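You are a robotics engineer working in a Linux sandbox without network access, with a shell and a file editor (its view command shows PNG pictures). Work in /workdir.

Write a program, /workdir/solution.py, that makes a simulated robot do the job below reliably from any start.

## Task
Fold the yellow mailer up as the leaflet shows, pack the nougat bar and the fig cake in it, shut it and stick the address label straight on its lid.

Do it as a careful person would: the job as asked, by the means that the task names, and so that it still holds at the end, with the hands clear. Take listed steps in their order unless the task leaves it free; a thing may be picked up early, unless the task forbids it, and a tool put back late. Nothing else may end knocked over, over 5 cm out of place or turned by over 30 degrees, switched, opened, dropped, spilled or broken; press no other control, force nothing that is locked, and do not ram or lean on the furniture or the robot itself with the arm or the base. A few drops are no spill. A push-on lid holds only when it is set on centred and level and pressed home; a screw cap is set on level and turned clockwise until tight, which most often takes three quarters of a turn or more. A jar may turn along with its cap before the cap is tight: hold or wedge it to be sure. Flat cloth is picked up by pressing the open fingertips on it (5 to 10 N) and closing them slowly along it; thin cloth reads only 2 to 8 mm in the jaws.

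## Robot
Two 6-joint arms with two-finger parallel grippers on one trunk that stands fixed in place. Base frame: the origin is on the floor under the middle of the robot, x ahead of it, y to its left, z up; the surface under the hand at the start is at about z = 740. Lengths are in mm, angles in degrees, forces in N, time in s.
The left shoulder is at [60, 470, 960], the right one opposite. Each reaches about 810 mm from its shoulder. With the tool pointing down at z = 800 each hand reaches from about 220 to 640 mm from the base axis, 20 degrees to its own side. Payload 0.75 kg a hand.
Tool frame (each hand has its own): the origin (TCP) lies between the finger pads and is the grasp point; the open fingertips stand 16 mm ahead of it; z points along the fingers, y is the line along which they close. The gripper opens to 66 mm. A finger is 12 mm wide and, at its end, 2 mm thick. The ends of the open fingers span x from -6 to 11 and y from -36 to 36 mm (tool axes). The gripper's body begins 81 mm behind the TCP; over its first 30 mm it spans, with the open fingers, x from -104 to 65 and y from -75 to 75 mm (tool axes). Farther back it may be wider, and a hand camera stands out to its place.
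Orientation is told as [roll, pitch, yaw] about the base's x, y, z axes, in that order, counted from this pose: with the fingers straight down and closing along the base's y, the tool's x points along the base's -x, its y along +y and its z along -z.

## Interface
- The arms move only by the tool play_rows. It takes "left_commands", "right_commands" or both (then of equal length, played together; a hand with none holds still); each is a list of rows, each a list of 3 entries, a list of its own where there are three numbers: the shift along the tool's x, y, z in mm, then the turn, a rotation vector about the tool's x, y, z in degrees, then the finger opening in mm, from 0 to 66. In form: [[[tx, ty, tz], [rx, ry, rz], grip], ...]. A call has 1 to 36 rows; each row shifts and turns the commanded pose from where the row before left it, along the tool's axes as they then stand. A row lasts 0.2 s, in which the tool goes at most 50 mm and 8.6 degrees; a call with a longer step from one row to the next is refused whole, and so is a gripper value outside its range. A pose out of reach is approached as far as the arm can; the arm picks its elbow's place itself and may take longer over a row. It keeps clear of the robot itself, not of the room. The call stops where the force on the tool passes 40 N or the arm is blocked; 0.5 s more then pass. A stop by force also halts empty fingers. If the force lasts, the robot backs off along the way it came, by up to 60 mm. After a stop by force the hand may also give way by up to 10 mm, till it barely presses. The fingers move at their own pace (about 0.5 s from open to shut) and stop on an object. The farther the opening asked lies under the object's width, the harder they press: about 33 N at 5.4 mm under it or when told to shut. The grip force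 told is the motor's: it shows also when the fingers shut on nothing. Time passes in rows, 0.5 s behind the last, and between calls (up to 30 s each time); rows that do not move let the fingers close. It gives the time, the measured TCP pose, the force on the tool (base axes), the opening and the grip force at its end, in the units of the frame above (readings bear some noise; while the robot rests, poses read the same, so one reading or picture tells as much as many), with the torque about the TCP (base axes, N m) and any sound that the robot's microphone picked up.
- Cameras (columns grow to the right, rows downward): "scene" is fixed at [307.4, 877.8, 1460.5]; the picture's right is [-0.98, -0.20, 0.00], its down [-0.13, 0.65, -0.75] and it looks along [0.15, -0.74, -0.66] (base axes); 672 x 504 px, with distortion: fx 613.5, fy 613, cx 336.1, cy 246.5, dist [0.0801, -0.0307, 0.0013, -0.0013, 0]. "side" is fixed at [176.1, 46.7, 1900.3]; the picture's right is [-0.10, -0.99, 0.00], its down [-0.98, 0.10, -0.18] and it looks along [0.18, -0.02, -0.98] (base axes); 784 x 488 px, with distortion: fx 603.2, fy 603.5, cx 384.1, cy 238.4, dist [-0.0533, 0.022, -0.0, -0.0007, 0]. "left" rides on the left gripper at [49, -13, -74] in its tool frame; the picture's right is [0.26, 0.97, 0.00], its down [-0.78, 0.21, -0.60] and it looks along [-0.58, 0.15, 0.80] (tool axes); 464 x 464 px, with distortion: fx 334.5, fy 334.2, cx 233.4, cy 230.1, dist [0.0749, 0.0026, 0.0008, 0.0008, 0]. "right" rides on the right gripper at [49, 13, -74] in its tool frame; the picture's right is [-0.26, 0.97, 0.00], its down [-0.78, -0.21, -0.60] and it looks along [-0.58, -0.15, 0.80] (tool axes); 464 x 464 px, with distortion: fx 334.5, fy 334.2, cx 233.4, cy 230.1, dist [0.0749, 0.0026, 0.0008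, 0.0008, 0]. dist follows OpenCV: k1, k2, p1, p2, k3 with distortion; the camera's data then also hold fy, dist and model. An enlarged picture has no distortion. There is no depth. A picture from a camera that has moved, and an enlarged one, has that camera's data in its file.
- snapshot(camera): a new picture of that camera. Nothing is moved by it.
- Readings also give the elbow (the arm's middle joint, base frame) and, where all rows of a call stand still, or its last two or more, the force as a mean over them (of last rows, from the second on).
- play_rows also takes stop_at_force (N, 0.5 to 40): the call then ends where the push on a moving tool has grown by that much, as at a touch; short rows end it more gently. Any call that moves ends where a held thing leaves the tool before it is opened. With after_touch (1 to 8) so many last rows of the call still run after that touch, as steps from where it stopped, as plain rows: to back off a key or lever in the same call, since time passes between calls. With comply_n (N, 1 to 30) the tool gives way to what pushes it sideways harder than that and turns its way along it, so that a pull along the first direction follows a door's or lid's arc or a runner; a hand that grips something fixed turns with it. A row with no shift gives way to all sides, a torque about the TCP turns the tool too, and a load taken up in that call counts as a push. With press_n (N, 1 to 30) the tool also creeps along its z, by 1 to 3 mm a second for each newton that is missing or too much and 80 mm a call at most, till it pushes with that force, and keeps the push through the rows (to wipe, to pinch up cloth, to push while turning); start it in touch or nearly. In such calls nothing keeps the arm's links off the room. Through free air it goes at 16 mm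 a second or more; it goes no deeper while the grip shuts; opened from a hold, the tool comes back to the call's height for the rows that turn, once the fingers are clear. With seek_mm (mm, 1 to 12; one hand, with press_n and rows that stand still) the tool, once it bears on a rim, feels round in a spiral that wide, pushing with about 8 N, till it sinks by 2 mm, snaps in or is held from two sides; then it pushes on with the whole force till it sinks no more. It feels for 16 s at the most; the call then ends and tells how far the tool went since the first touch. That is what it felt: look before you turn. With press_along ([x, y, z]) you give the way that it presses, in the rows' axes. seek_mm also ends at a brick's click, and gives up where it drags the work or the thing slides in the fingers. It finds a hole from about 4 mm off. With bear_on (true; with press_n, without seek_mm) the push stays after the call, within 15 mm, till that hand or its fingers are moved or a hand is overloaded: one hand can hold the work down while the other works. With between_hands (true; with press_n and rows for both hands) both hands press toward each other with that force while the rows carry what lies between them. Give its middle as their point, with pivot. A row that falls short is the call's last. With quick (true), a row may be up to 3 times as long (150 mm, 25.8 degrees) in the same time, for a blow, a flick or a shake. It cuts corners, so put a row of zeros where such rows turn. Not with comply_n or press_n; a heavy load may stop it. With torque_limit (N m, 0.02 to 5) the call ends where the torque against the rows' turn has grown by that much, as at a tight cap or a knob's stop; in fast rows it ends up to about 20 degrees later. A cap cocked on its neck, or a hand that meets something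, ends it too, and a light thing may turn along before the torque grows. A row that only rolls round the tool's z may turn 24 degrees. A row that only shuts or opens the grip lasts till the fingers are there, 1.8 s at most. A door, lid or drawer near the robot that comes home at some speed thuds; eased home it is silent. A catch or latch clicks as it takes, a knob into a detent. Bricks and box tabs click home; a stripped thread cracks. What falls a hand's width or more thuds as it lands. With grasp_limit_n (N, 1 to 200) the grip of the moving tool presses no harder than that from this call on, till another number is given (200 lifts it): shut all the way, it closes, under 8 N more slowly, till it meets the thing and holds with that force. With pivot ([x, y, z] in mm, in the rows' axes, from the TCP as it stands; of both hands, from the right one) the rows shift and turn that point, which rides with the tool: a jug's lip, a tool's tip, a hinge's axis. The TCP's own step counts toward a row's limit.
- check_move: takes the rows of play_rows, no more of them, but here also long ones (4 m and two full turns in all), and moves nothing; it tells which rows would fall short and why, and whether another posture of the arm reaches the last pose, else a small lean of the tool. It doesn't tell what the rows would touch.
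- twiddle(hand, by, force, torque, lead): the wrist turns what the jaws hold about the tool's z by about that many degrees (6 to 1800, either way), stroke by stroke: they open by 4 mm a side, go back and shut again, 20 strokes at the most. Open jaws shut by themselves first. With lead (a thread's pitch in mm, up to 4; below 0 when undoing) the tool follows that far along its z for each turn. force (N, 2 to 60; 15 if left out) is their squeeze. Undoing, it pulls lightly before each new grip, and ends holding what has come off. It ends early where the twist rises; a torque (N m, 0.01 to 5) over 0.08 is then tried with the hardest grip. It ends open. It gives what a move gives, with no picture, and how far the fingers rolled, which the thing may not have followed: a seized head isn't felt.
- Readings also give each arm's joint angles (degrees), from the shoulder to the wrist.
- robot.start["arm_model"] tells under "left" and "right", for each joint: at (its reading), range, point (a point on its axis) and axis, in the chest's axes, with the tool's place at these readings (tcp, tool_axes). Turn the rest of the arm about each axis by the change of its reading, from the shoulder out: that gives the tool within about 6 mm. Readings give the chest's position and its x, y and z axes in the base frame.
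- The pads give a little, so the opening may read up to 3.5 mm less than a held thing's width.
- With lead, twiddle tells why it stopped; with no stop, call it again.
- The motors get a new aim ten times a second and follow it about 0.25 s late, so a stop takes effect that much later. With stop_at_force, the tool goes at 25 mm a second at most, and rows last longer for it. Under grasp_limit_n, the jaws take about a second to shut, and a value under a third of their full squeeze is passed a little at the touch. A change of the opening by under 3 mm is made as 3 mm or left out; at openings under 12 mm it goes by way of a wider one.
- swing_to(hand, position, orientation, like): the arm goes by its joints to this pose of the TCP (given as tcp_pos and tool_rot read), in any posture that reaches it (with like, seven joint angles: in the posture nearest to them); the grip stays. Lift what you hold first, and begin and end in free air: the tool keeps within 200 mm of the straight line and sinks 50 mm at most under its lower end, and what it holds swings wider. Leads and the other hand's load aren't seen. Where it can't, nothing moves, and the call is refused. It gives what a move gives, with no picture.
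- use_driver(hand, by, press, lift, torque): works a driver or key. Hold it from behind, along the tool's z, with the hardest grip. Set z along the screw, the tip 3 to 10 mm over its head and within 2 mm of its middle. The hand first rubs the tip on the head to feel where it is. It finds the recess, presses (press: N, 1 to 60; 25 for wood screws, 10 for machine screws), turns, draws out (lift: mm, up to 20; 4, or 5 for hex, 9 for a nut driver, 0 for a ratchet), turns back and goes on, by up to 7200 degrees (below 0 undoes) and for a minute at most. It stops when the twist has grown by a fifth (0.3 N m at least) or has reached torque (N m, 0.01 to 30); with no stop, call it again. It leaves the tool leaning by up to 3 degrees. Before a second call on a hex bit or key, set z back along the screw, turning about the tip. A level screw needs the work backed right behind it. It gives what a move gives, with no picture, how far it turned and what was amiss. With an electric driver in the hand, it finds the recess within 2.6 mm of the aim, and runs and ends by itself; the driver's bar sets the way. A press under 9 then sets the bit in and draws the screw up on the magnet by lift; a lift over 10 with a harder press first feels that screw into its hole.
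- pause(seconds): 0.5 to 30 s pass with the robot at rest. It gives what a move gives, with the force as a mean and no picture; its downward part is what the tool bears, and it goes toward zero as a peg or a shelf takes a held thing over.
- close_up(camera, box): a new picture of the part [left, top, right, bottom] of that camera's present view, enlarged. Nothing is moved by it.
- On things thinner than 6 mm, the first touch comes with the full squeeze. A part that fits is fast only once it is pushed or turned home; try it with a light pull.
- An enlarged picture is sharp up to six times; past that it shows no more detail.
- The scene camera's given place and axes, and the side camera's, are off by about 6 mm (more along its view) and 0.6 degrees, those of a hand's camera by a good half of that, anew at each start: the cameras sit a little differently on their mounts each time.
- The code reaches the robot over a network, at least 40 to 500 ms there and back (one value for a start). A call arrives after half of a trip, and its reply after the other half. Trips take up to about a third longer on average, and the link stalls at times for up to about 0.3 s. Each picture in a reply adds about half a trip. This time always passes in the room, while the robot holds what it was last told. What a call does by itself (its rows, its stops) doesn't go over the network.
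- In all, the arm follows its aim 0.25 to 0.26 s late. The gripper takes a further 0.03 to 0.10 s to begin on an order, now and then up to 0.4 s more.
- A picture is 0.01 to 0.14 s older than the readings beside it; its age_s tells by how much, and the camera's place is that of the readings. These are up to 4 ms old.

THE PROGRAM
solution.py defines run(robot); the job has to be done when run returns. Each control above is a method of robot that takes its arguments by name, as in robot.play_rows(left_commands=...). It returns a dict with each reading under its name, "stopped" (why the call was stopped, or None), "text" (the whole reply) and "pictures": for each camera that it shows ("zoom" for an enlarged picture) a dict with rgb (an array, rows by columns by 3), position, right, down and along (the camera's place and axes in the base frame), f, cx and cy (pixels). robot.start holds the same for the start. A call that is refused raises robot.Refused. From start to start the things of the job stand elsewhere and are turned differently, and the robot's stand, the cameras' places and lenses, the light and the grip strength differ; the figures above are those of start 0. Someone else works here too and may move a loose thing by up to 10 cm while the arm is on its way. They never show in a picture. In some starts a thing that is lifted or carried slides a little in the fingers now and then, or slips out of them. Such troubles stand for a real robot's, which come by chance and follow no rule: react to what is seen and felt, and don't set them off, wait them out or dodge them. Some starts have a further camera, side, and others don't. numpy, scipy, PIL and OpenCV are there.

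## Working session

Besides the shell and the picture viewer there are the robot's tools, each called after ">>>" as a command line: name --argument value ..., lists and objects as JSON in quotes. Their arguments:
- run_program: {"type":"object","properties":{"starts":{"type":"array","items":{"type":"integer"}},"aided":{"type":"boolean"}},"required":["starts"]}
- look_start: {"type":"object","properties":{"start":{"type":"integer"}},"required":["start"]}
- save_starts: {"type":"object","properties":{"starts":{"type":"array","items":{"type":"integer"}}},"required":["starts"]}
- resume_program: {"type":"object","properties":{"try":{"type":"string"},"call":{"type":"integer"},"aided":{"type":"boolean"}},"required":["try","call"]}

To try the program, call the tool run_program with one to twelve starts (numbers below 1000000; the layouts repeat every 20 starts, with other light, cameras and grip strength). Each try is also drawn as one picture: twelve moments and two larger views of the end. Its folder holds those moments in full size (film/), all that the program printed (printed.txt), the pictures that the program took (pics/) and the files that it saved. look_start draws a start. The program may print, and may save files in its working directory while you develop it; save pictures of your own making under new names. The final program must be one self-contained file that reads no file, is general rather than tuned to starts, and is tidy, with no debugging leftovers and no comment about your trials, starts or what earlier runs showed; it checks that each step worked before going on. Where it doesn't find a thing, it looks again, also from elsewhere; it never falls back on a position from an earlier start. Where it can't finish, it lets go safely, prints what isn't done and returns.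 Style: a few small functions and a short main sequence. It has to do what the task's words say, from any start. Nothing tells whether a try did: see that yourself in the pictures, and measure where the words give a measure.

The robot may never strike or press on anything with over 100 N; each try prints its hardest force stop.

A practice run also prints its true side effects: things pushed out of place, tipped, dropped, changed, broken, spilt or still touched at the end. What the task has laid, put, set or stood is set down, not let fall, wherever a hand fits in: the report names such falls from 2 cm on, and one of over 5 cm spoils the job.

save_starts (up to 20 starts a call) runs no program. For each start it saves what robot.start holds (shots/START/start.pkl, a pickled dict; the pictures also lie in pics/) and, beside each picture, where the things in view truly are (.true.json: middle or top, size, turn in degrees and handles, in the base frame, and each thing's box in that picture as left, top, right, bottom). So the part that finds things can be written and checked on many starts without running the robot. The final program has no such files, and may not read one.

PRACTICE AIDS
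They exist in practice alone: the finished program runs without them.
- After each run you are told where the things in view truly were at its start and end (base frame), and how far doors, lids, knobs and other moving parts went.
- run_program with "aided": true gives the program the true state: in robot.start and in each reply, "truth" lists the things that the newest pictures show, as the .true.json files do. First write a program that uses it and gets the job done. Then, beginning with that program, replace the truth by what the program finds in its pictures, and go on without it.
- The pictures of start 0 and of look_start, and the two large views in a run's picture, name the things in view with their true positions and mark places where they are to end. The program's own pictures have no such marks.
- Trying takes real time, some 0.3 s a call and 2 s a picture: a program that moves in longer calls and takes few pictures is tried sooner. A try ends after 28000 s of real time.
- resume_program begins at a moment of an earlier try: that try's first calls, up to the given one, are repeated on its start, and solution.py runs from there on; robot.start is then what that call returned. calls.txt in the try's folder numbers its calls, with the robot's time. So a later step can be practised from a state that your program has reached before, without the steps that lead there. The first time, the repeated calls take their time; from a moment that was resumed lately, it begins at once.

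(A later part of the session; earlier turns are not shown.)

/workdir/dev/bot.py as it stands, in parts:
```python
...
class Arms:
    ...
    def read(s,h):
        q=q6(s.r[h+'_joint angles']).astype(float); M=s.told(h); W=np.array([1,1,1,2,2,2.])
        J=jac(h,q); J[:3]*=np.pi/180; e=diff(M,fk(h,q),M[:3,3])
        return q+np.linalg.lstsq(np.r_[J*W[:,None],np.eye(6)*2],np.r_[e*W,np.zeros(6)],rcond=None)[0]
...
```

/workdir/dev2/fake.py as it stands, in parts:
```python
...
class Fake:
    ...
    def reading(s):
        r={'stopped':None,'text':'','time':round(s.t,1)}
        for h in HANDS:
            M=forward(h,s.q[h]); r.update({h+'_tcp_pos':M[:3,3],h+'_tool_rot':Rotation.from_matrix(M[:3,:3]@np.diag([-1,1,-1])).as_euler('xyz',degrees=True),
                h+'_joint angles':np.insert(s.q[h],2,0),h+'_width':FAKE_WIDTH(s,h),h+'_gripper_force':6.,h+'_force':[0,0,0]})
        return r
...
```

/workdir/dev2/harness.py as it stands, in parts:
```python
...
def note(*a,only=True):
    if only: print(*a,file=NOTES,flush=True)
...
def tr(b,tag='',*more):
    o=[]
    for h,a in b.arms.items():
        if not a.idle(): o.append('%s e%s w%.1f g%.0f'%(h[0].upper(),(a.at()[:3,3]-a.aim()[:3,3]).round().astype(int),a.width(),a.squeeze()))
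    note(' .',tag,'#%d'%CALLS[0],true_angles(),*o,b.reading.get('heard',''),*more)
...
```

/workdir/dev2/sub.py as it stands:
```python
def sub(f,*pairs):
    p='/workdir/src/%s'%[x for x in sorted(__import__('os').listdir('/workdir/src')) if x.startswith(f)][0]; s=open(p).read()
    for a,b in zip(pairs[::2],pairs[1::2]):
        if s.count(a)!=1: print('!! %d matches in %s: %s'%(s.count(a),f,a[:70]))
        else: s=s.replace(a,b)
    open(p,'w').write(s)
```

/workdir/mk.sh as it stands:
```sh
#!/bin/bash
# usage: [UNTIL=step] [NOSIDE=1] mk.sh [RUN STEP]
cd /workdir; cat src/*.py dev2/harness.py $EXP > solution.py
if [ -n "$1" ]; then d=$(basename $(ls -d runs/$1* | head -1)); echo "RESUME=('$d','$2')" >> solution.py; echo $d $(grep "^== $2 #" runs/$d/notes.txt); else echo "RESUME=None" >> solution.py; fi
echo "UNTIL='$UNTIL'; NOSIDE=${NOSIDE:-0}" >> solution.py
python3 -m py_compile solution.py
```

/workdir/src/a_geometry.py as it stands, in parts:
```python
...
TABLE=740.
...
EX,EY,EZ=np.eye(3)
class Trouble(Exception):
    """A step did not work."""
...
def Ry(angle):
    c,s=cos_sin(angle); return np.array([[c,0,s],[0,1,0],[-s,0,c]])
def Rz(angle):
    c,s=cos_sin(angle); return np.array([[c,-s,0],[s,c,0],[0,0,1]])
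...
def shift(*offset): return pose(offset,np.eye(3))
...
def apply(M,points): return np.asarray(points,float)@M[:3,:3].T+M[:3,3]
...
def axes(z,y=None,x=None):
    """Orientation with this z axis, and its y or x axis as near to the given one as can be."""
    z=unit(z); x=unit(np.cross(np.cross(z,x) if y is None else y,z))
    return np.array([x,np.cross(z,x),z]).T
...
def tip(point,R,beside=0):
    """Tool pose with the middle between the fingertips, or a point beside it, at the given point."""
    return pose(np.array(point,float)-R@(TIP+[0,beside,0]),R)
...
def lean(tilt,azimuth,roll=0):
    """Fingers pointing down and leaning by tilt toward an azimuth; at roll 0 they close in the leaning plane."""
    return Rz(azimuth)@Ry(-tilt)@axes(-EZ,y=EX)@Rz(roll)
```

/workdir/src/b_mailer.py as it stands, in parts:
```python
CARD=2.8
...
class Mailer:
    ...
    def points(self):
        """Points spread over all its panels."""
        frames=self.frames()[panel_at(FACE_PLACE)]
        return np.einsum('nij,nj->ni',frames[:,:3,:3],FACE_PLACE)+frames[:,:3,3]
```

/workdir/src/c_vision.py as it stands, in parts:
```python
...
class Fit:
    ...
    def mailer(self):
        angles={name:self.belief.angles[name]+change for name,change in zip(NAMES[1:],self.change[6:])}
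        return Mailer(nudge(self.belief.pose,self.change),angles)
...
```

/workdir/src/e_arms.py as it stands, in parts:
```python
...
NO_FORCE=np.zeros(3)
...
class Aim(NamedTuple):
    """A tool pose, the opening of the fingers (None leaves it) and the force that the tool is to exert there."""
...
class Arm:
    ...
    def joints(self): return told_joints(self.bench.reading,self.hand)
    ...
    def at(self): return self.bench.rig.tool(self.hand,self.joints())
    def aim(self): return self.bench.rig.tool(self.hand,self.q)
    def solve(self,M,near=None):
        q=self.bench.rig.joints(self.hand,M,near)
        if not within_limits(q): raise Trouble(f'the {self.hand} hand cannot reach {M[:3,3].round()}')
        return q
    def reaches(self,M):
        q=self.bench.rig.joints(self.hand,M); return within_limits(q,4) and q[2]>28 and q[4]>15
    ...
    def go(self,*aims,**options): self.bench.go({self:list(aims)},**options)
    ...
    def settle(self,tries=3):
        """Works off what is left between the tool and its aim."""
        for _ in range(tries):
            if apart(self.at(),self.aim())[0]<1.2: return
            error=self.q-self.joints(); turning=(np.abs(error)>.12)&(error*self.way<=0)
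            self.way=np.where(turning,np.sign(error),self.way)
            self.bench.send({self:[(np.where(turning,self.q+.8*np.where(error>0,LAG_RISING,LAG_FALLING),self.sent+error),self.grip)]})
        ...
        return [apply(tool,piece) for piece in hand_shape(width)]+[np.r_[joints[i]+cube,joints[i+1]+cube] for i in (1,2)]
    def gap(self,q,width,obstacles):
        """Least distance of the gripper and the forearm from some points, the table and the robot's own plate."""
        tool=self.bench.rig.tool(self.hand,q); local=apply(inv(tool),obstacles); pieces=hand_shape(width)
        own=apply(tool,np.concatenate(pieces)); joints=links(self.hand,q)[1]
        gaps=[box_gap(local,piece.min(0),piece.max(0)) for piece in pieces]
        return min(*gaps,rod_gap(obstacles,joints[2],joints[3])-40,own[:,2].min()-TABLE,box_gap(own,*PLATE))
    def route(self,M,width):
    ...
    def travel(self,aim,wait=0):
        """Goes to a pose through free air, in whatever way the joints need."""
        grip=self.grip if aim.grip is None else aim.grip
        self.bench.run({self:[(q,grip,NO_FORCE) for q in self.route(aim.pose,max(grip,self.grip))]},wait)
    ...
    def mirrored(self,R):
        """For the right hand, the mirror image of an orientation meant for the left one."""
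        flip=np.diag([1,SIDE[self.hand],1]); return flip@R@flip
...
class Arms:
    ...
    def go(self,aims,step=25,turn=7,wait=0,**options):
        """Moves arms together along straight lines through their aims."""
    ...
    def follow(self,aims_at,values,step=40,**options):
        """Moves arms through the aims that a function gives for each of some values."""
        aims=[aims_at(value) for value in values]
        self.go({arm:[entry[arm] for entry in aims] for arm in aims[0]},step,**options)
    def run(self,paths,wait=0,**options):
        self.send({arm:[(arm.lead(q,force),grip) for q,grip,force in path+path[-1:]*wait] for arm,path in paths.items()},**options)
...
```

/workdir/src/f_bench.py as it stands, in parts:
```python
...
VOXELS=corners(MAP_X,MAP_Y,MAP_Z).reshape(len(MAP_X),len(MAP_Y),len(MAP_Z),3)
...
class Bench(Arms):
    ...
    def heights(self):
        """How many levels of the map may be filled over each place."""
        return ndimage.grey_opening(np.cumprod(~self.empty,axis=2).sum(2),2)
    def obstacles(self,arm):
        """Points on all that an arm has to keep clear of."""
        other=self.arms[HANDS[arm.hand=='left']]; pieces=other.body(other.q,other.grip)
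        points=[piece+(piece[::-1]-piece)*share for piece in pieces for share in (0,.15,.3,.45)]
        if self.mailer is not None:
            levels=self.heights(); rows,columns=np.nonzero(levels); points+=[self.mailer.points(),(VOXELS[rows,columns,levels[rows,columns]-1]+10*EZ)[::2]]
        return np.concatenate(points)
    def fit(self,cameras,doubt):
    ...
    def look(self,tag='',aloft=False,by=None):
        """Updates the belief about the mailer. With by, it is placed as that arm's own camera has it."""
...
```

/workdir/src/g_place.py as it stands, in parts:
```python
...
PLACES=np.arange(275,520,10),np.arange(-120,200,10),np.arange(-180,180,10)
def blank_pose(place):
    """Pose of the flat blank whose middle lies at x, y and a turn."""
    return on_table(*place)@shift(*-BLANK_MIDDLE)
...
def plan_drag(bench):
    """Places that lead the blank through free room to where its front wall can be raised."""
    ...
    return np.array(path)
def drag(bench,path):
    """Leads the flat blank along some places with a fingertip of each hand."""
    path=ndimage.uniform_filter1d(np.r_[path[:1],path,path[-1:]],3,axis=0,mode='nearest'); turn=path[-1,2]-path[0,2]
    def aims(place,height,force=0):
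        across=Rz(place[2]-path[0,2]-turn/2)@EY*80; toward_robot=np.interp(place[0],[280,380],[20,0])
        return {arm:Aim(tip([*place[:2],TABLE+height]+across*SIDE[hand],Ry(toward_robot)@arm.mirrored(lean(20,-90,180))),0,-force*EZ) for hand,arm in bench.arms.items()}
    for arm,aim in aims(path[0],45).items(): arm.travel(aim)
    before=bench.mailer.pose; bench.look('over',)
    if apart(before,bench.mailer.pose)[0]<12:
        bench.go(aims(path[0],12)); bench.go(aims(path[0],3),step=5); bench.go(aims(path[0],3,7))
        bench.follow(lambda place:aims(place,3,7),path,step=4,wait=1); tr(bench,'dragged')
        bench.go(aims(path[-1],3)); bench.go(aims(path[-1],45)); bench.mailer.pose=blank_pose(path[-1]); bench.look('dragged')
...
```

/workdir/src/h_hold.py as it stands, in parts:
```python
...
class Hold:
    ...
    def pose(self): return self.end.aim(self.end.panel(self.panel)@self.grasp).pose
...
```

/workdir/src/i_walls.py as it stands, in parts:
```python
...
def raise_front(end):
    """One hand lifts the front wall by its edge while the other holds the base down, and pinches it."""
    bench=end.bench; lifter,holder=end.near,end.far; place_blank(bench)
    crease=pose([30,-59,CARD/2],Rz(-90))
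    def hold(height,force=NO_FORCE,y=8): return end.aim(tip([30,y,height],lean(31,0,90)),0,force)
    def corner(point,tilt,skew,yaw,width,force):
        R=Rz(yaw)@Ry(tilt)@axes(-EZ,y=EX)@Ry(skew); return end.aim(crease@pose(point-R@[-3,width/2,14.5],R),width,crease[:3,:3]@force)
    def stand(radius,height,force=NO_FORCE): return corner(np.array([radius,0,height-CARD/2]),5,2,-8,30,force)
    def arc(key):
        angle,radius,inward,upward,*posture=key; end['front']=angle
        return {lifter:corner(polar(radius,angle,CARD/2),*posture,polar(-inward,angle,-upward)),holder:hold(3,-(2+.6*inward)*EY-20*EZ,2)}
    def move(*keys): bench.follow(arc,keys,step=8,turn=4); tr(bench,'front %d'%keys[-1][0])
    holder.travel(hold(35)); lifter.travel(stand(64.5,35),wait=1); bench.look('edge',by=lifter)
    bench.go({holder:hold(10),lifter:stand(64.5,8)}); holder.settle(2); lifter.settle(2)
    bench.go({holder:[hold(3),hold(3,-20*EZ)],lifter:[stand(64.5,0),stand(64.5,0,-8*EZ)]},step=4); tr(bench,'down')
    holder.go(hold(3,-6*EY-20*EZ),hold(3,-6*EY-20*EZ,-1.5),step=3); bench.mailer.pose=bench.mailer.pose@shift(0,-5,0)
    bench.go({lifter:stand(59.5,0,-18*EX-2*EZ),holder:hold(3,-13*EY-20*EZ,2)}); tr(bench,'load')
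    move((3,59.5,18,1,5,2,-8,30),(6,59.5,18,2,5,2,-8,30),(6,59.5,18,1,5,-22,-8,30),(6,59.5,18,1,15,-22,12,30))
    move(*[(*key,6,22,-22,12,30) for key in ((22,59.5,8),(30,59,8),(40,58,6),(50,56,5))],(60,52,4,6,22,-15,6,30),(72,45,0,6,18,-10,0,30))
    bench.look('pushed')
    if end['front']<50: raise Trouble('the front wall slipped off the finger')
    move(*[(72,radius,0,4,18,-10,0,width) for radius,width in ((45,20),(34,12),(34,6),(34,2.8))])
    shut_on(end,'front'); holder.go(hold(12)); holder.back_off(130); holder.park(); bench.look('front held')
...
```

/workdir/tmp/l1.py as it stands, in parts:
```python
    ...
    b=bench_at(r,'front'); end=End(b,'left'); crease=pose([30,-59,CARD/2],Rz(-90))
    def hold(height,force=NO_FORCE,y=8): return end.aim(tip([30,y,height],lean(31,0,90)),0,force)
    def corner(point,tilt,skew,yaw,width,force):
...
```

>>> resume_program --try "058_start3" --call 115

```text
start 3: the program ran to its end; ended at 276 s after 42 calls; force stops 1, the hardest at 49 N; side effects: sweets box is still touched; picture: runs/061_start3/film.png
truly, at the start (base frame, mm): yellow mailer middle [233.0, 138.0, 741.0], turned -81.0 degrees; nougat bar middle [449.0, 485.0, 748.0], turned -53.0 degrees; yellow mailer inside top [237.0, 138.0, 743.0], turned -81.0 degrees; fig cake middle [238.0, 419.0, 749.0], turned -154.0 degrees; address label middle [465.0, -336.0, 816.0], turned -73.0 degrees; yellow mailer right outer wall middle [253.0, 11.0, 741.0], turned to -0.0 degrees (shut 90.0, open 0.0); yellow mailer right back ear middle [338.0, 32.0, 741.0], turned to 0.0 degrees (shut 90.0, open 0.0); yellow mailer right wall top middle [259.0, -21.0, 741.0], turned to 0.0 degrees (shut 90.0, open 0.0); yellow mailer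 right inner wall middle [264.0, -53.0, 741.0], turned to 0.0 degrees (shut 90.0, open 0.0); yellow mailer right front ear middle [166.0, 4.0, 741.0], turned to -0.0 degrees (shut 90.0, open 0.0); yellow mailer back wall middle [320.0, 152.0, 741.0], turned to -0.0 degrees (shut 90.0, open 0.0); yellow mailer right lid wing middle [425.0, 59.0, 741.0], turned to 0.0 degrees (shut 90.0, open 0.0); yellow mailer lid middle [406.0, 166.0, 741.0], turned to -0.0 degrees (shut 90.0, open 0.0); yellow mailer left inner wall middle [202.0, 328.0, 741.0], turned to 0.0 degrees (shut 90.0, open 0.0); yellow mailer left back ear middle [299.0, 271.0, 741.0], turned to 0.0 degrees (shut 90.0, open 0.0); yellow mailer left lid wing middle [390.0, 273.0, 741.0], turned to 0.0 degrees (shut 90.0, open 0.0)
truly, at the end (base frame, mm): yellow mailer middle [466.0, 53.0, 741.0], turned -91.0 degrees; nougat bar middle [449.0, 485.0, 748.0], turned -53.0 degrees; yellow mailer inside top [470.0, 53.0, 743.0], turned -91.0 degrees; fig cake middle [238.0, 419.0, 749.0], turned -154.0 degrees; address label middle [465.0, -336.0, 816.0], turned -73.0 degrees; yellow mailer front wall middle [377.0, 56.0, 742.0], turned to 0.1 degrees (shut 90.0, open 0.0); yellow mailer back wall middle [554.0, 51.0, 742.0], turned to 0.0 degrees (shut 90.0, open 0.0); yellow mailer left front ear middle [381.0, 177.0, 742.0], turned to 0.0 degrees (shut 90.0, open 0.0); yellow mailer left outer wall middle [469.0, 181.0, 742.0], turned to 0.0 degrees (shut 90.0, open 0.0); yellow mailer right front ear middle [375.0, -65.0, 742.0], turned to 0.0 degrees (shut 90.0, open 0.0); yellow mailer right outer wall middle [462.0, -75.0, 742.0], turned to 0.0 degrees (shut 90.0, open 0.0); yellow mailer left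 wall top middle [470.0, 214.0, 742.0], turned to -0.0 degrees (shut 90.0, open 0.0); yellow mailer left back ear middle [556.0, 172.0, 742.0], turned to 0.2 degrees (shut 90.0, open 0.0); yellow mailer right wall top middle [462.0, -107.0, 742.0], turned to -0.0 degrees (shut 90.0, open 0.0); yellow mailer right back ear middle [550.0, -70.0, 742.0], turned to 0.0 degrees (shut 90.0, open 0.0); yellow mailer left inner wall middle [470.0, 246.0, 742.0], turned to -0.0 degrees (shut 90.0, open 0.0)
truly, parts that move: yellow mailer right outer wall turns from 90 (shut) to 0 (open) degrees: -0 at the start, -0 to 0.2 on the way, 0 at the end; yellow mailer right back ear turns from 90 (shut) to 0 (open) degrees: 0 at the start, 0 to 0 on the way, 0 at the end; yellow mailer right wall top turns from 90 (shut) to 0 (open) degrees: 0 at the start, 0 to 0 on the way, -0 at the end; yellow mailer right inner wall turns from 90 (shut) to 0 (open) degrees: 0 at the start, 0 to 0 on the way, -0 at the end; yellow mailer right front ear turns from 90 (shut) to 0 (open) degrees: -0 at the start, -0 to -0 on the way, 0 at the end; yellow mailer back wall turns from 90 (shut) to 0 (open) degrees: -0 at the start, -0 to -0 on the way, 0 at the end; yellow mailer right lid wing turns from 90 (shut) to 0 (open) degrees: 0 at the start, 0 to 0 on the way, 0 at the end; yellow mailer lid turns from 90 (shut) to 0 (open) degrees: -0 at the start, -0 to -0 on the way, 0 at the end
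TROUBLE front end
```

```bash
cd /workdir && sed -n '/== front/,$p' runs/061_start3/notes.txt | grep -v TEXT| cut -c1-300
```

```text
== front #115 t 201.3 wall 1
down [0, 0, -20] 2 ok [ 0.6 -0.4 -0.1] lead [0.  3.  0.8 0.1 0.1 0. ] [-11.3  12.6 -32.3] [-7.3, 8.7, 33.8]
down [0, 0, -20] 4 ok [ 0.9 -0.1 -0.2] lead [0.  3.  0.8 0.1 0.1 0. ] [-11.3  12.6 -32.3] [0.0, -1.8, 38.8]
down [0, 0, -20] 10 ok [ 0.2  0.2 -0.1] lead [0.  3.  0.8 0.1 0.1 0. ] [-11.3  12.6 -32.3] [1.7, -1.5, 34.7]
down [0, 0, -30] 10 stopped in row 11 (left hand): the force on the tool passed  [1.9 0.1 0.7] lead [0.  4.5 1.3 0.2 0.1 0. ] [-17.4  19.5 -48. ] [-2.1, 0.5, -0.2]
lat [15, 0, -15] 2 ok [ 7.6  2.4 -0.2] lead [-2.2  1.7  0.1 -1.9 -0.8  0. ] [ 16.8  20.9 -16.6] [-7.6, -2.0, 18.1]
lat [15, 0, -15] 4 ok [10.1  3.5 -0. ] lead [-2.2  1.7  0.1 -1.9 -0.8 -0. ] [ 16.8  20.9 -16.6] [-13.4, 3.5, 19.3]
lat [15, 0, -15] 10 ok [ 9.2  1.9 -0.1] lead [-2.2  1.7  0.1 -1.9 -0.8 -0. ] [ 16.8  20.9 -16.6] [-4.5, -7.7, 21.9]
lat [15, 0, -15] 25 ok [6.1 2.9 0.2] lead [-2.2  1.7  0.1 -1.9 -0.8 -0. ] [ 16.8  20.9 -16.6] [-11.5, 0.3, 18.9]
lat [0, 15, -15] 4 ok [0.7 2.6 0.2] lead [-1.9  2.9  1.2 -1.6  1.1 -0. ] [  2.1  32.  -32.5] [-8.2, -4.3, 24.3]
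lat [22, 0, -20] 20 ok [17.4  6.7 -0.1] lead [-3.2  2.2  0.1 -2.8 -1.2 -0. ] [ 25.4  29.8 -21. ] [-12.1, 0.1, 22.1]
TROUBLE end #157
```

```bash
cd /workdir && cat > tmp/x1.py <<'EOF'
def raise_front(end):
    bench=end.bench; lifter,holder=end.near,end.far
    crease=pose([30,-59,CARD/2],Rz(-90))
    def hold(height,force=NO_FORCE,y=8): return end.aim(tip([30,y,height],lean(42,0,90)),0,force)
    def corner(point,tilt,skew,yaw,width,force):
        R=Rz(yaw)@Ry(tilt)@axes(-EZ,y=EX)@Ry(skew); return end.aim(crease@pose(point-R@[-3,width/2,14.5],R),width,crease[:3,:3]@force)
    def stand(radius,height,force=NO_FORCE): return corner(np.array([radius,0,height-CARD/2]),5,2,-8,30,force)
    holder.travel(hold(35)); lifter.travel(stand(64.5,35),wait=1); bench.look('edge',by=lifter)
    bench.go({holder:hold(10),lifter:stand(64.5,8)}); holder.settle(2); lifter.settle(2)
    bench.go({holder:[hold(3),hold(3,-20*EZ)],lifter:[stand(64.5,0),stand(64.5,0,-8*EZ)]},step=4); tr(bench,'down')
    holder.go(hold(3,-6*EY-20*EZ),hold(3,-6*EY-20*EZ,-1.5),step=3); bench.mailer.pose=bench.mailer.pose@shift(0,-5,0)
    for N,n,both in ((18,4,1),(18,4,0),(18,12,1),(18,12,0),(18,2,0),(22,4,0),(22,16,0),(26,16,0)):
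        try:
            bench.go({holder:hold(3,-6*EY-20*EZ,2),lifter:stand(59.5,0,-2*EZ)})
            if not both: holder.go(hold(3,-13*EY-20*EZ,2))
            p0=lifter.at()[:3,3]; ts=np.arange(1,n+1)/n; F=stand(59.5,0,-N*EX-2*EZ).force
            paths={lifter:[(lifter.q,30,lifter.force+(F-lifter.force)*t) for t in ts]}
            if both: G=hold(3,-13*EY-20*EZ,2).force; paths[holder]=[(holder.q,0,holder.force+(G-holder.force)*t) for t in ts]
            bench.run(paths); why='ok'
        except Trouble as e: why=str(e)[:60]
        tr(bench,'load',N,n,both,why,lifter.at()[:3,3]-p0,bench.reading['left_force'],bench.reading['right_force'],lifter.sent-lifter.joints())
    raise Trouble('end')
EOF
EXP=tmp/x1.py ./mk.sh 058_start3 front
```

```text
058_start3 == front #115 t 201.3 wall 431
```

>>> resume_program --try "058_start3" --call 115

```text
start 3: the program ran to its end; ended at 261 s after 34 calls; force stops 0; side effects: sweets box is still touched; sweets box front is still touched; picture: runs/062_start3/film.png
truly, at the start (base frame, mm): yellow mailer middle [233.0, 138.0, 741.0], turned -81.0 degrees; nougat bar middle [449.0, 485.0, 748.0], turned -53.0 degrees; yellow mailer inside top [237.0, 138.0, 743.0], turned -81.0 degrees; fig cake middle [238.0, 419.0, 749.0], turned -154.0 degrees; address label middle [465.0, -336.0, 816.0], turned -73.0 degrees; yellow mailer right outer wall middle [253.0, 11.0, 741.0], turned to -0.0 degrees (shut 90.0, open 0.0); yellow mailer right back ear middle [338.0, 32.0, 741.0], turned to 0.0 degrees (shut 90.0, open 0.0); yellow mailer right wall top middle [259.0, -21.0, 741.0], turned to 0.0 degrees (shut 90.0, open 0.0); yellow mailer right inner wall middle [264.0, -53.0, 741.0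], turned to 0.0 degrees (shut 90.0, open 0.0); yellow mailer right front ear middle [166.0, 4.0, 741.0], turned to -0.0 degrees (shut 90.0, open 0.0); yellow mailer back wall middle [320.0, 152.0, 741.0], turned to -0.0 degrees (shut 90.0, open 0.0); yellow mailer right lid wing middle [425.0, 59.0, 741.0], turned to 0.0 degrees (shut 90.0, open 0.0); yellow mailer lid middle [406.0, 166.0, 741.0], turned to -0.0 degrees (shut 90.0, open 0.0); yellow mailer left inner wall middle [202.0, 328.0, 741.0], turned to 0.0 degrees (shut 90.0, open 0.0); yellow mailer left back ear middle [299.0, 271.0, 741.0], turned to 0.0 degrees (shut 90.0, open 0.0); yellow mailer left lid wing middle [390.0, 273.0, 741.0], turned to 0.0 degrees (shut 90.0, open 0.0)
truly, at the end (base frame, mm): yellow mailer middle [425.0, 24.0, 741.0], turned -89.0 degrees; nougat bar middle [449.0, 485.0, 748.0], turned -53.0 degrees; yellow mailer inside top [429.0, 24.0, 743.0], turned -89.0 degrees; fig cake middle [238.0, 419.0, 749.0], turned -154.0 degrees; address label middle [465.0, -336.0, 816.0], turned -73.0 degrees; yellow mailer front wall middle [337.0, 22.0, 742.0], turned to 0.0 degrees (shut 90.0, open 0.0); yellow mailer left front ear middle [336.0, 143.0, 742.0], turned to 0.0 degrees (shut 90.0, open 0.0); yellow mailer back wall middle [514.0, 25.0, 741.0], turned to -0.0 degrees (shut 90.0, open 0.0); yellow mailer left outer wall middle [423.0, 152.0, 742.0], turned to 0.0 degrees (shut 90.0, open 0.0); yellow mailer left wall top middle [422.0, 185.0, 742.0], turned to -0.0 degrees (shut 90.0, open 0.0); yellow mailer left back ear middle [510.0, 146.0, 742.0], turned to 0.2 degrees (shut 90.0, open 0.0); yellow mailer right outer wall middle [428.0, -104.0, 742.0], turned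 to 0.1 degrees (shut 90.0, open 0.0); yellow mailer right front ear middle [340.0, -99.0, 742.0], turned to 0.0 degrees (shut 90.0, open 0.0); yellow mailer right back ear middle [515.0, -96.0, 742.0], turned to 0.2 degrees (shut 90.0, open 0.0); yellow mailer left inner wall middle [422.0, 217.0, 742.0], turned to -0.0 degrees (shut 90.0, open 0.0); yellow mailer right wall top middle [428.0, -137.0, 742.0], turned to 0.0 degrees (shut 90.0, open 0.0)
truly, parts that move: yellow mailer right outer wall turns from 90 (shut) to 0 (open) degrees: -0 at the start, -0 to 0.2 on the way, 0.1 at the end; yellow mailer right back ear turns from 90 (shut) to 0 (open) degrees: 0 at the start, 0 to 0.2 on the way, 0.2 at the end; yellow mailer right wall top turns from 90 (shut) to 0 (open) degrees: 0 at the start, 0 to 0 on the way, 0 at the end; yellow mailer right inner wall turns from 90 (shut) to 0 (open) degrees: 0 at the start, 0 to 0 on the way, -0 at the end; yellow mailer right front ear turns from 90 (shut) to 0 (open) degrees: -0 at the start, -0 to -0 on the way, 0 at the end; yellow mailer back wall turns from 90 (shut) to 0 (open) degrees: -0 at the start, -0 to -0 on the way, -0 at the end; yellow mailer right lid wing turns from 90 (shut) to 0 (open) degrees: 0 at the start, 0 to 0 on the way, 0 at the end; yellow mailer lid turns from 90 (shut) to 0 (open) degrees: -0 at the start, -0 to -0 on the way, -0 at the end
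TROUBLE front end
```

```bash
cd /workdir && sed -n '/== front/,$p' runs/062_start3/notes.txt | cut -c1-300
```

```text
== front #115 t 201.3 wall 1
look edge #120 scsile 0.94 [425  26   0 -89]  
 . down #126  L e[0 5 0] w30.4 g1 R e[1 2 1] w0.0 g25 
 . load #129  L e[3 4 1] w32.5 g8 R e[-4  2  1] w0.0 g25  18 4 1 ok [ 3.2 -0.6  0.3] [-17.8, 0.7, 21.4] [13.8, 0.7, 12.9] [-2.5  0.7 -0.1 -1.2 -1.8  0.4]
 . load #132  L e[4 4 0] w32.5 g8 R e[-7  3  1] w0.0 g25  18 4 0 ok [ 1.4 -0.3 -0. ] [-18.8, 0.2, 20.9] [17.7, 4.0, 13.8] [-2.4  0.6 -0.1 -1.4 -1.7  0.4]
 . load #134  L e[3 4 0] w32.5 g9 R e[-9  3  1] w0.0 g25  18 12 1 ok [ 1.2 -0.1  0. ] [-19.1, 3.3, 18.4] [2.5, -7.9, 17.1] [-2.4  0.6 -0.1 -1.4 -1.7  0.4]
 . load #137  L e[4 4 1] w32.5 g8 R e[-10   3   1] w0.0 g25  18 12 0 ok [ 1.5 -0.5  0.1] [-19.7, 5.9, 21.1] [2.7, -8.6, 18.4] [-2.4  0.5  0.2 -1.4 -1.9  0.4]
 . load #140  L e[4 4 0] w32.4 g8 R e[-10   3   1] w0.0 g25  18 2 0 ok [ 1.  -0.4  0.2] [-23.8, 12.4, 19.3] [9.1, -3.3, 16.7] [-2.4  0.6  0.1 -1.4 -1.9  0.3]
 . load #143  L e[7 4 1] w32.3 g8 R e[-11   4   2] w0.0 g25  22 4 0 ok [4.8 0.4 0.4] [-21.5, 5.7, 17.2] [11.8, 2.8, 13.5] [-2.8  0.5 -0.  -1.3 -1.6  0.1]
 . load #146  L e[9 4 1] w32.4 g8 R e[-11   4   1] w0.0 g25  22 16 0 ok [ 1.6 -0.1  0.3] [-19.4, 3.0, 14.4] [10.3, -0.4, 16.4] [-2.6  0.5 -0.1 -1.6 -1.3  0.3]
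 . load #149  L e[9 4 1] w32.9 g9 R e[-12   4   1] w0.0 g25  26 16 0 ok [ 1.8 -0.4  0.4] [-16.5, -6.1, 19.0] [12.1, 2.1, 15.1] [-3.2  0.5 -0.5 -1.9 -1.2  0. ]
TROUBLE end #149
```

```bash
cd /workdir && cat > tmp/p1.py <<'EOF'
exec(open('/workdir/dev2/sub.py').read())
sub('e',"def gap(self,q,width,obstacles):","def gap(self,q,width,obstacles,floor=TABLE):","own[:,2].min()-TABLE,","own[:,2].min()-floor,")
sub('f','''    def obstacles(self,arm):''','''    def things(self):
        """Points on top of whatever stands round the mailer."""
        levels=self.heights(); rows,columns=np.nonzero(levels); return (VOXELS[rows,columns,levels[rows,columns]-1]+10*EZ)[::2]
    def obstacles(self,arm):''',
'''        if self.mailer is not None:
            levels=self.heights(); rows,columns=np.nonzero(levels); points+=[self.mailer.points(),(VOXELS[rows,columns,levels[rows,columns]-1]+10*EZ)[::2]]
''','''        if self.mailer is not None: points+=[self.mailer.points(),self.things()]
''')
s=open('/workdir/src/g_place.py').read(); s=s[:s.index('def drag(')]+'''def drag_aim(arm,place,spot,height,force=0):
    point=apply(blank_pose(place),[*spot,height])
    return Aim(tip(point,Ry(np.interp(point[0],[260,380],[25,0]))@arm.mirrored(lean(20,-90,180))),0,-force*EZ)
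def drag_spots(bench,path):
    """Two spots far apart on the blank's small flaps that the hands can follow along a path; None if there are none."""
    things=bench.things(); places=path[[0,len(path)//2,-1]]
    def free(arm,spot):
        poses=[drag_aim(arm,place,spot,3).pose for place in places]
        return all(arm.reaches(M) and arm.gap(arm.solve(M),0,things,0)>18 for M in poses)
    def spread(pair):
        ways=np.array([Rz(place[2])[:2,:2]@np.subtract(*pair) for place in places])
        return min(ways[:,1].min()+100,np.linalg.norm(ways[0]),300)-abs(ways[:,0]).max()/10
    left,right=[[spot for spot in DRAG_SPOTS if free(arm,spot)] for arm in bench.arms.values()]
    pair=max([(a,b) for a in left for b in right],key=spread,default=None)
    return pair if pair and spread(pair)>150 else None
def drag(bench,path):
    """Leads the flat blank along some places, or the first of them, with a fingertip of each hand."""
    while (spots:=drag_spots(bench,path)) is None:
        if len(path)<3: raise Trouble('the hands cannot get at the flat mailer')
        path=path[:-1]
    path=ndimage.uniform_filter1d(np.r_[path[:1],path,path[-1:]],3,axis=0,mode='nearest'); note('spots',spots,path[-1])
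    def aims(place,*how): return {arm:drag_aim(arm,place,spot,*how) for arm,spot in zip(bench.arms.values(),spots)}
    for arm,aim in aims(path[0],45).items(): arm.travel(aim)
    bench.go(aims(path[0],12)); bench.go(aims(path[0],3),step=5); bench.go(aims(path[0],3,6))
    bench.follow(lambda place:aims(place,3,6),path,step=5,wait=1); tr(bench,'dragged')
    bench.go(aims(path[-1],3)); bench.go(aims(path[-1],45)); bench.mailer.pose=blank_pose(path[-1]); bench.look('dragged')
def place_blank(bench):
    for _ in range(12):
        path=plan_drag(bench); way=np.abs(path-path[0]); note('plan',path[0],path[-1],len(path))
        if (way[-1]<[11,16,7]).all(): return
        drag(bench,path[np.cumprod((way<[150,150,52]).all(1))>0])
    raise Trouble('the flat mailer does not follow the fingers')
'''
s=s.replace("def blank_pose(","DRAG_SPOTS=[(side*x,y) for side in (1,-1) for x,y in ((128,0),(190,0),(120,85),(120,-85),(108,183),(45,256))]\ndef blank_pose(")
open('/workdir/src/g_place.py','w').write(s)
sub('i',"lean(31,0,90)","lean(42,0,90)","hold(3,-(2+.6*inward)*EY-20*EZ,2)","hold(3,-(2+.5*inward)*EY-20*EZ,2)","holder:hold(3,-13*EY-20*EZ,2)","holder:hold(3,-11*EY-20*EZ,2)")
EOF
python3 tmp/p1.py; UNTIL=crease ./mk.sh; for s in 1 3 9 12 4 13; do python3 dev2/fake.py $s; echo "-- $s"; grep -E "spots|route|TROUB" tmp/fake/notes.txt; done
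```

```text
-- 1
spots ((120, 85), (45, 256)) [435.  20. 140.]
spots ((128, 0), (108, 183)) [425.  30. 190.]
spots ((120, -85), (120, 85)) [ 445.   10. -120.]
spots ((-128, 0), (120, -85)) [475.  10. -90.]
-- 3
spots ((-120, 85), (190, 0)) [ 425.   10. -100.]
spots ((-190, 0), (128, 0)) [465. -10. -90.]
-- 9
spots ((-120, -85), (-120, 85)) [355. -20. 200.]
spots ((-120, -85), (120, 85)) [ 425.  -20. -110.]
spots ((-190, 0), (120, 85)) [465. -20. -90.]
-- 12
spots ((190, 0), (-128, 0)) [355.  70. 110.]
spots ((120, -85), (-120, 85)) [375.  50. 160.]
spots ((120, -85), (120, 85)) [425.  40. 210.]
spots ((-120, -85), (128, 0)) [ 475.   10. -110.]
-- 4
spots ((-120, -85), (120, 85)) [ 435.    0. -110.]
spots ((-190, 0), (120, 85)) [465. -10. -90.]
-- 13
spots ((-120, -85), (120, 85)) [ 425.  -10. -120.]
spots ((-190, 0), (120, 85)) [465. -10. -90.]
```

```bash
cd /workdir && ./mk.sh
```

```text
(no output)
```

>>> run_program --starts '[1,9,3,14]' --aided true

```text
start 1: the program ran to its end; ended at 225 s after 132 calls; force stops 1, the hardest at 40 N; side effects: sweets box is still touched; picture: runs/063_start1/film.png
truly, at the start (base frame, mm): yellow mailer middle [514.0, -8.0, 741.0], turned 89.0 degrees; nougat bar middle [523.0, 313.0, 748.0], turned -134.0 degrees; yellow mailer inside top [510.0, -8.0, 743.0], turned 89.0 degrees; fig cake middle [381.0, 317.0, 749.0], turned 62.0 degrees; address label middle [394.0, -289.0, 816.0], turned -103.0 degrees; yellow mailer left back ear middle [424.0, -127.0, 741.0], turned to 0.0 degrees (shut 90.0, open 0.0); yellow mailer left lid wing middle [335.0, -112.0, 741.0], turned to 0.0 degrees (shut 90.0, open 0.0); label feeder middle [451.0, -303.0, 777.0], turned -103.0 degrees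; yellow mailer left wall top middle [510.0, -169.0, 741.0], turned to 0.0 degrees (shut 90.0, open 0.0); yellow mailer left outer wall middle [511.0, -136.0, 741.0], turned to -0.0 degrees (shut 90.0, open 0.0); yellow mailer left inner wall middle [509.0, -201.0, 741.0], turned to 0.0 degrees (shut 90.0, open 0.0); yellow mailer back wall middle [425.0, -5.0, 741.0], turned to -0.0 degrees (shut 90.0, open 0.0); yellow mailer lid middle [339.0, -3.0, 741.0], turned to -0.0 degrees (shut 90.0, open 0.0); yellow mailer tuck flap middle [255.0, -1.0, 741.0], turned to -0.0 degrees (shut 90.0, open 0.0); yellow mailer left front ear middle [598.0, -131.0, 741.0], turned to -0.0 degrees (shut 90.0, open 0.0); yellow mailer right lid wing middle [340.0, 106.0, 741.0], turned to 0.0 degrees (shut 90.0, open 0.0)
truly, at the end (base frame, mm): yellow mailer middle [429.0, 22.0, 741.0], turned -88.0 degrees; nougat bar middle [523.0, 313.0, 748.0], turned -134.0 degrees; yellow mailer inside top [433.0, 22.0, 743.0], turned -88.0 degrees; fig cake middle [381.0, 317.0, 749.0], turned 62.0 degrees; address label middle [394.0, -289.0, 816.0], turned -103.0 degrees; yellow mailer front wall middle [341.0, 20.0, 742.0], turned to 0.0 degrees (shut 90.0, open 0.0); yellow mailer back wall middle [518.0, 25.0, 742.0], turned to 0.0 degrees (shut 90.0, open 0.0); yellow mailer left front ear middle [339.0, 141.0, 742.0], turned to 0.0 degrees (shut 90.0, open 0.0); yellow mailer left outer wall middle [425.0, 150.0, 742.0], turned to 0.1 degrees (shut 90.0, open 0.0); yellow mailer left back ear middle [513.0, 146.0, 742.0], turned to 0.0 degrees (shut 90.0, open 0.0); yellow mailer left wall top middle [425.0, 183.0, 742.0], turned to -0.0 degrees (shut 90.0, open 0.0); yellow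 mailer right outer wall middle [432.0, -106.0, 742.0], turned to 0.1 degrees (shut 90.0, open 0.0); yellow mailer right front ear middle [345.0, -101.0, 742.0], turned to 0.1 degrees (shut 90.0, open 0.0); yellow mailer right back ear middle [519.0, -96.0, 742.0], turned to 0.1 degrees (shut 90.0, open 0.0); yellow mailer left inner wall middle [424.0, 215.0, 742.0], turned to 0.0 degrees (shut 90.0, open 0.0); yellow mailer right wall top middle [433.0, -139.0, 742.0], turned to 0.1 degrees (shut 90.0, open 0.0)
truly, parts that move: yellow mailer left back ear turns from 90 (shut) to 0 (open) degrees: 0 at the start, 0 to 0 on the way, 0 at the end; yellow mailer left lid wing turns from 90 (shut) to 0 (open) degrees: 0 at the start, 0 to 0.1 on the way, 0 at the end; yellow mailer left wall top turns from 90 (shut) to 0 (open) degrees: 0 at the start, -0.1 to 0.2 on the way, -0 at the end; yellow mailer left outer wall turns from 90 (shut) to 0 (open) degrees: -0 at the start, -0 to 0.1 on the way, 0.1 at the end; yellow mailer left inner wall turns from 90 (shut) to 0 (open) degrees: 0 at the start, 0 to 0.1 on the way, 0 at the end; yellow mailer back wall turns from 90 (shut) to 0 (open) degrees: -0 at the start, -0 to -0 on the way, 0 at the end; yellow mailer lid turns from 90 (shut) to 0 (open) degrees: -0 at the start, -0 to -0 on the way, -0 at the end; yellow mailer tuck flap turns from 90 (shut) to 0 (open) degrees: -0 at the start, -0 to -0 on the way, 0 at the end
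TROUBLE front stopped in row 3 (right hand): the force on the tool passed its limit at 40 N (the readings are from after the stop); the commanded pose is now the measured one

start 9: the program ran to its end; ended at 106 s after 46 calls; force stops 0; side effects: sweets box right front ear is still touched; sweets box right inner is still touched; picture: runs/063_start9/film.png
truly, at the start (base frame, mm): yellow mailer middle [331.0, -2.0, 741.0], turned 172.0 degrees; nougat bar middle [267.0, 380.0, 748.0], turned -151.0 degrees; yellow mailer inside top [331.0, -6.0, 743.0], turned 172.0 degrees; fig cake middle [432.0, 287.0, 749.0], turned 11.0 degrees; address label middle [391.0, -366.0, 816.0], turned -63.0 degrees; yellow mailer back wall middle [319.0, -90.0, 741.0], turned to -0.0 degrees (shut 90.0, open 0.0); yellow mailer left back ear middle [439.0, -105.0, 741.0], turned to 0.0 degrees (shut 90.0, open 0.0); yellow mailer lid middle [307.0, -176.0, 741.0], turned to -0.0 degrees (shut 90.0, open 0.0); yellow mailer left outer wall middle [458.0, -20.0, 741.0], turned to -0.0 degrees (shut 90.0, open 0.0); yellow mailer left lid wing middle [414.0, -192.0, 741.0], turned to 0.0 degrees (shut 90.0, open 0.0); yellow mailer front wall middle [344.0, 85.0, 741.0], turned to 0.0 degrees (shut 90.0, open 0.0); yellow mailer left wall top middle [491.0, -25.0, 741.0], turned to 0.0 degrees (shut 90.0, open 0.0); yellow mailer right back ear middle [199.0, -71.0, 741.0], turned to 0.0 degrees (shut 90.0, open 0.0); yellow mailer right front ear middle [224.0, 101.0, 741.0], turned to -0.0 degrees (shut 90.0, open 0.0); yellow mailer right outer wall middle [205.0, 16.0, 741.0], turned to -0.0 degrees (shut 90.0, open 0.0); yellow mailer right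 lid wing middle [199.0, -162.0, 741.0], turned to 0.0 degrees (shut 90.0, open 0.0)
truly, at the end (base frame, mm): yellow mailer middle [348.0, 1.0, 773.0], turned 180.0 degrees; nougat bar middle [267.0, 380.0, 748.0], turned -151.0 degrees; yellow mailer inside top [348.0, -3.0, 774.0], turned 180.0 degrees; fig cake middle [432.0, 287.0, 749.0], turned 11.0 degrees; address label middle [391.0, -366.0, 816.0], turned -63.0 degrees; yellow mailer right front ear middle [227.0, 88.0, 784.0], turned to 1.1 degrees (shut 90.0, open 0.0); yellow mailer left back ear middle [469.0, -86.0, 763.0], turned to 0.1 degrees (shut 90.0, open 0.0); yellow mailer left outer wall middle [476.0, 0.0, 773.0], turned to 0.1 degrees (shut 90.0, open 0.0); yellow mailer left wall top middle [509.0, 0.0, 773.0], turned to 0.2 degrees (shut 90.0, open 0.0); yellow mailer right outer wall middle [220.0, 2.0, 770.0], turned to -5.9 degrees (shut 90.0, open 0.0); yellow mailer left inner wall middle [541.0, 0.0, 773.0], turned to -0.0 degrees (shut 90.0, open 0.0); yellow mailer right wall top middle [187.0, 2.0, 767.0], turned to -0.3 degrees (shut 90.0, open 0.0); yellow mailer right inner wall middle [155.0, 3.0, 763.0], turned to -0.1 degrees (shut 90.0, open 0.0); yellow mailer front wall middle [348.0, 89.0, 783.0], turned to 0.0 degrees (shut 90.0, open 0.0); yellow mailer left lid wing middle [456.0, -175.0, 754.0], turned to 0.2 degrees (shut 90.0, open 0.0); yellow mailer back wall middle [347.0, -87.0, 763.0], turned to 0.1 degrees (shut 90.0, open 0.0)
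truly, parts that move: yellow mailer back wall turns from 90 (shut) to 0 (open) degrees: -0 at the start, -0 to 0.1 on the way, 0.1 at the end; yellow mailer left back ear turns from 90 (shut) to 0 (open) degrees: 0 at the start, 0 to 0.1 on the way, 0.1 at the end; yellow mailer lid turns from 90 (shut) to 0 (open) degrees: -0 at the start, -0 to -0 on the way, -0 at the end; yellow mailer left outer wall turns from 90 (shut) to 0 (open) degrees: -0 at the start, -0 to 0.1 on the way, 0.1 at the end; yellow mailer left lid wing turns from 90 (shut) to 0 (open) degrees: 0 at the start, 0 to 0.2 on the way, 0.2 at the end; yellow mailer front wall turns from 90 (shut) to 0 (open) degrees: 0 at the start, 0 to 0 on the way, 0 at the end; yellow mailer left wall top turns from 90 (shut) to 0 (open) degrees: 0 at the start, 0 to 0.2 on the way, 0.2 at the end; yellow mailer right back ear turns from 90 (shut) to 0 (open) degrees: 0 at the start, 0 to 0 on the way, 0 at the end
TROUBLE place the mailer is not where it should be

start 3: the program ran to its end; ended at 235 s after 124 calls; force stops 0; side effects: sweets box is still touched; picture: runs/063_start3/film.png
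truly, at the start (base frame, mm): yellow mailer middle [233.0, 138.0, 741.0], turned -81.0 degrees; nougat bar middle [449.0, 485.0, 748.0], turned -53.0 degrees; yellow mailer inside top [237.0, 138.0, 743.0], turned -81.0 degrees; fig cake middle [238.0, 419.0, 749.0], turned -154.0 degrees; address label middle [465.0, -336.0, 816.0], turned -73.0 degrees; yellow mailer right outer wall middle [253.0, 11.0, 741.0], turned to -0.0 degrees (shut 90.0, open 0.0); yellow mailer right back ear middle [338.0, 32.0, 741.0], turned to 0.0 degrees (shut 90.0, open 0.0); yellow mailer right wall top middle [259.0, -21.0, 741.0], turned to 0.0 degrees (shut 90.0, open 0.0); yellow mailer right inner wall middle [264.0, -53.0, 741.0], turned to 0.0 degrees (shut 90.0, open 0.0); yellow mailer right front ear middle [166.0, 4.0, 741.0], turned to -0.0 degrees (shut 90.0, open 0.0); yellow mailer back wall middle [320.0, 152.0, 741.0], turned to -0.0 degrees (shut 90.0, open 0.0); yellow mailer right lid wing middle [425.0, 59.0, 741.0], turned to 0.0 degrees (shut 90.0, open 0.0); yellow mailer lid middle [406.0, 166.0, 741.0], turned to -0.0 degrees (shut 90.0, open 0.0); yellow mailer left inner wall middle [202.0, 328.0, 741.0], turned to 0.0 degrees (shut 90.0, open 0.0); yellow mailer left back ear middle [299.0, 271.0, 741.0], turned to 0.0 degrees (shut 90.0, open 0.0); yellow mailer left lid wing middle [390.0, 273.0, 741.0], turned to 0.0 degrees (shut 90.0, open 0.0)
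truly, at the end (base frame, mm): yellow mailer middle [429.0, 33.0, 741.0], turned -94.0 degrees; nougat bar middle [449.0, 485.0, 748.0], turned -53.0 degrees; yellow mailer inside top [433.0, 32.0, 743.0], turned -94.0 degrees; fig cake middle [238.0, 419.0, 749.0], turned -154.0 degrees; address label middle [465.0, -336.0, 816.0], turned -73.0 degrees; yellow mailer front wall middle [341.0, 38.0, 742.0], turned to 0.1 degrees (shut 90.0, open 0.0); yellow mailer left front ear middle [350.0, 159.0, 742.0], turned to 0.0 degrees (shut 90.0, open 0.0); yellow mailer back wall middle [517.0, 27.0, 742.0], turned to 0.0 degrees (shut 90.0, open 0.0); yellow mailer left outer wall middle [437.0, 160.0, 742.0], turned to 0.1 degrees (shut 90.0, open 0.0); yellow mailer right outer wall middle [421.0, -95.0, 742.0], turned to 0.1 degrees (shut 90.0, open 0.0); yellow mailer left back ear middle [524.0, 148.0, 742.0], turned to 0.0 degrees (shut 90.0, open 0.0); yellow mailer left wall top middle [439.0, 193.0, 742.0], turned to 0.2 degrees (shut 90.0, open 0.0); yellow mailer right front ear middle [334.0, -83.0, 742.0], turned to 0.0 degrees (shut 90.0, open 0.0); yellow mailer right back ear middle [508.0, -94.0, 742.0], turned to 0.1 degrees (shut 90.0, open 0.0); yellow mailer right wall top middle [419.0, -128.0, 742.0], turned to -0.0 degrees (shut 90.0, open 0.0); yellow mailer left inner wall middle [441.0, 225.0, 742.0], turned to -0.0 degrees (shut 90.0, open 0.0)
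truly, parts that move: yellow mailer right outer wall turns from 90 (shut) to 0 (open) degrees: -0 at the start, -0 to 0.1 on the way, 0.1 at the end; yellow mailer right back ear turns from 90 (shut) to 0 (open) degrees: 0 at the start, 0 to 0.1 on the way, 0.1 at the end; yellow mailer right wall top turns from 90 (shut) to 0 (open) degrees: 0 at the start, 0 to 0 on the way, -0 at the end; yellow mailer right inner wall turns from 90 (shut) to 0 (open) degrees: 0 at the start, 0 to 0 on the way, 0 at the end; yellow mailer right front ear turns from 90 (shut) to 0 (open) degrees: -0 at the start, -0 to -0 on the way, 0 at the end; yellow mailer back wall turns from 90 (shut) to 0 (open) degrees: -0 at the start, -0 to -0 on the way, 0 at the end; yellow mailer right lid wing turns from 90 (shut) to 0 (open) degrees: 0 at the start, 0 to 0 on the way, 0 at the end; yellow mailer lid turns from 90 (shut) to 0 (open) degrees: -0 at the start, -0 to -0 on the way, -0 at the end
TROUBLE front the left hand missed the front panel

start 14: the program ran to its end; ended at 182 s after 79 calls; force stops 0; side effects: sweets box is still touched; picture: runs/063_start14/film.png
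truly, at the start (base frame, mm): yellow mailer middle [311.0, 121.0, 741.0], turned -84.0 degrees; nougat bar middle [556.0, 412.0, 748.0], turned -69.0 degrees; yellow mailer inside top [315.0, 121.0, 743.0], turned -84.0 degrees; fig cake middle [407.0, 398.0, 749.0], turned 109.0 degrees; address label middle [466.0, -327.0, 816.0], turned -55.0 degrees; yellow mailer right outer wall middle [323.0, -6.0, 741.0], turned to -0.0 degrees (shut 90.0, open 0.0); yellow mailer right front ear middle [236.0, -8.0, 741.0], turned to -0.0 degrees (shut 90.0, open 0.0); yellow mailer right wall top middle [326.0, -39.0, 741.0], turned to 0.0 degrees (shut 90.0, open 0.0); yellow mailer right inner wall middle [329.0, -71.0, 741.0], turned to 0.0 degrees (shut 90.0, open 0.0); yellow mailer right back ear middle [409.0, 9.0, 741.0], turned to 0.0 degrees (shut 90.0, open 0.0); yellow mailer left back ear middle [386.0, 250.0, 741.0], turned to 0.0 degrees (shut 90.0, open 0.0); yellow mailer front wall middle [223.0, 112.0, 741.0], turned to 0.0 degrees (shut 90.0, open 0.0); yellow mailer left lid wing middle [476.0, 246.0, 741.0], turned to 0.0 degrees (shut 90.0, open 0.0); yellow mailer left inner wall middle [292.0, 313.0, 741.0], turned to 0.0 degrees (shut 90.0, open 0.0); yellow mailer left wall top middle [295.0, 281.0, 741.0], turned to 0.0 degrees (shut 90.0, open 0.0); yellow mailer back wall middle [399.0, 130.0, 741.0], turned to -0.0 degrees (shut 90.0, open 0.0)
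truly, at the end (base frame, mm): yellow mailer middle [418.0, 40.0, 741.0], turned -90.0 degrees; nougat bar middle [556.0, 412.0, 748.0], turned -69.0 degrees; yellow mailer inside top [422.0, 40.0, 743.0], turned -90.0 degrees; fig cake middle [407.0, 398.0, 749.0], turned 109.0 degrees; address label middle [466.0, -327.0, 816.0], turned -55.0 degrees; yellow mailer front wall middle [330.0, 39.0, 742.0], turned to 0.0 degrees (shut 90.0, open 0.0); yellow mailer back wall middle [507.0, 40.0, 742.0], turned to 0.0 degrees (shut 90.0, open 0.0); yellow mailer left front ear middle [330.0, 161.0, 742.0], turned to 0.0 degrees (shut 90.0, open 0.0); yellow mailer left outer wall middle [417.0, 168.0, 742.0], turned to 0.1 degrees (shut 90.0, open 0.0); yellow mailer left back ear middle [504.0, 161.0, 742.0], turned to 0.0 degrees (shut 90.0, open 0.0); yellow mailer left wall top middle [417.0, 201.0, 742.0], turned to -0.0 degrees (shut 90.0, open 0.0); yellow mailer right outer wall middle [419.0, -88.0, 742.0], turned to 0.1 degrees (shut 90.0, open 0.0); yellow mailer right front ear middle [331.0, -82.0, 742.0], turned to 0.0 degrees (shut 90.0, open 0.0); yellow mailer right back ear middle [506.0, -81.0, 742.0], turned to 0.0 degrees (shut 90.0, open 0.0); yellow mailer left inner wall middle [417.0, 233.0, 742.0], turned to 0.1 degrees (shut 90.0, open 0.0); yellow mailer right wall top middle [419.0, -121.0, 742.0], turned to 0.1 degrees (shut 90.0, open 0.0)
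truly, parts that move: yellow mailer right outer wall turns from 90 (shut) to 0 (open) degrees: -0 at the start, -0 to 0.1 on the way, 0.1 at the end; yellow mailer right front ear turns from 90 (shut) to 0 (open) degrees: -0 at the start, -0 to -0 on the way, 0 at the end; yellow mailer right wall top turns from 90 (shut) to 0 (open) degrees: 0 at the start, 0 to 0.1 on the way, 0.1 at the end; yellow mailer right inner wall turns from 90 (shut) to 0 (open) degrees: 0 at the start, 0 to 0 on the way, -0 at the end; yellow mailer right back ear turns from 90 (shut) to 0 (open) degrees: 0 at the start, 0 to 0 on the way, 0 at the end; yellow mailer left back ear turns from 90 (shut) to 0 (open) degrees: 0 at the start, 0 to 0 on the way, 0 at the end; yellow mailer front wall turns from 90 (shut) to 0 (open) degrees: 0 at the start, 0 to 0 on the way, 0 at the end; yellow mailer left lid wing turns from 90 (shut) to 0 (open) degrees: 0 at the start, 0 to 0 on the way, 0 at the end
TROUBLE front the left hand missed the front panel
```

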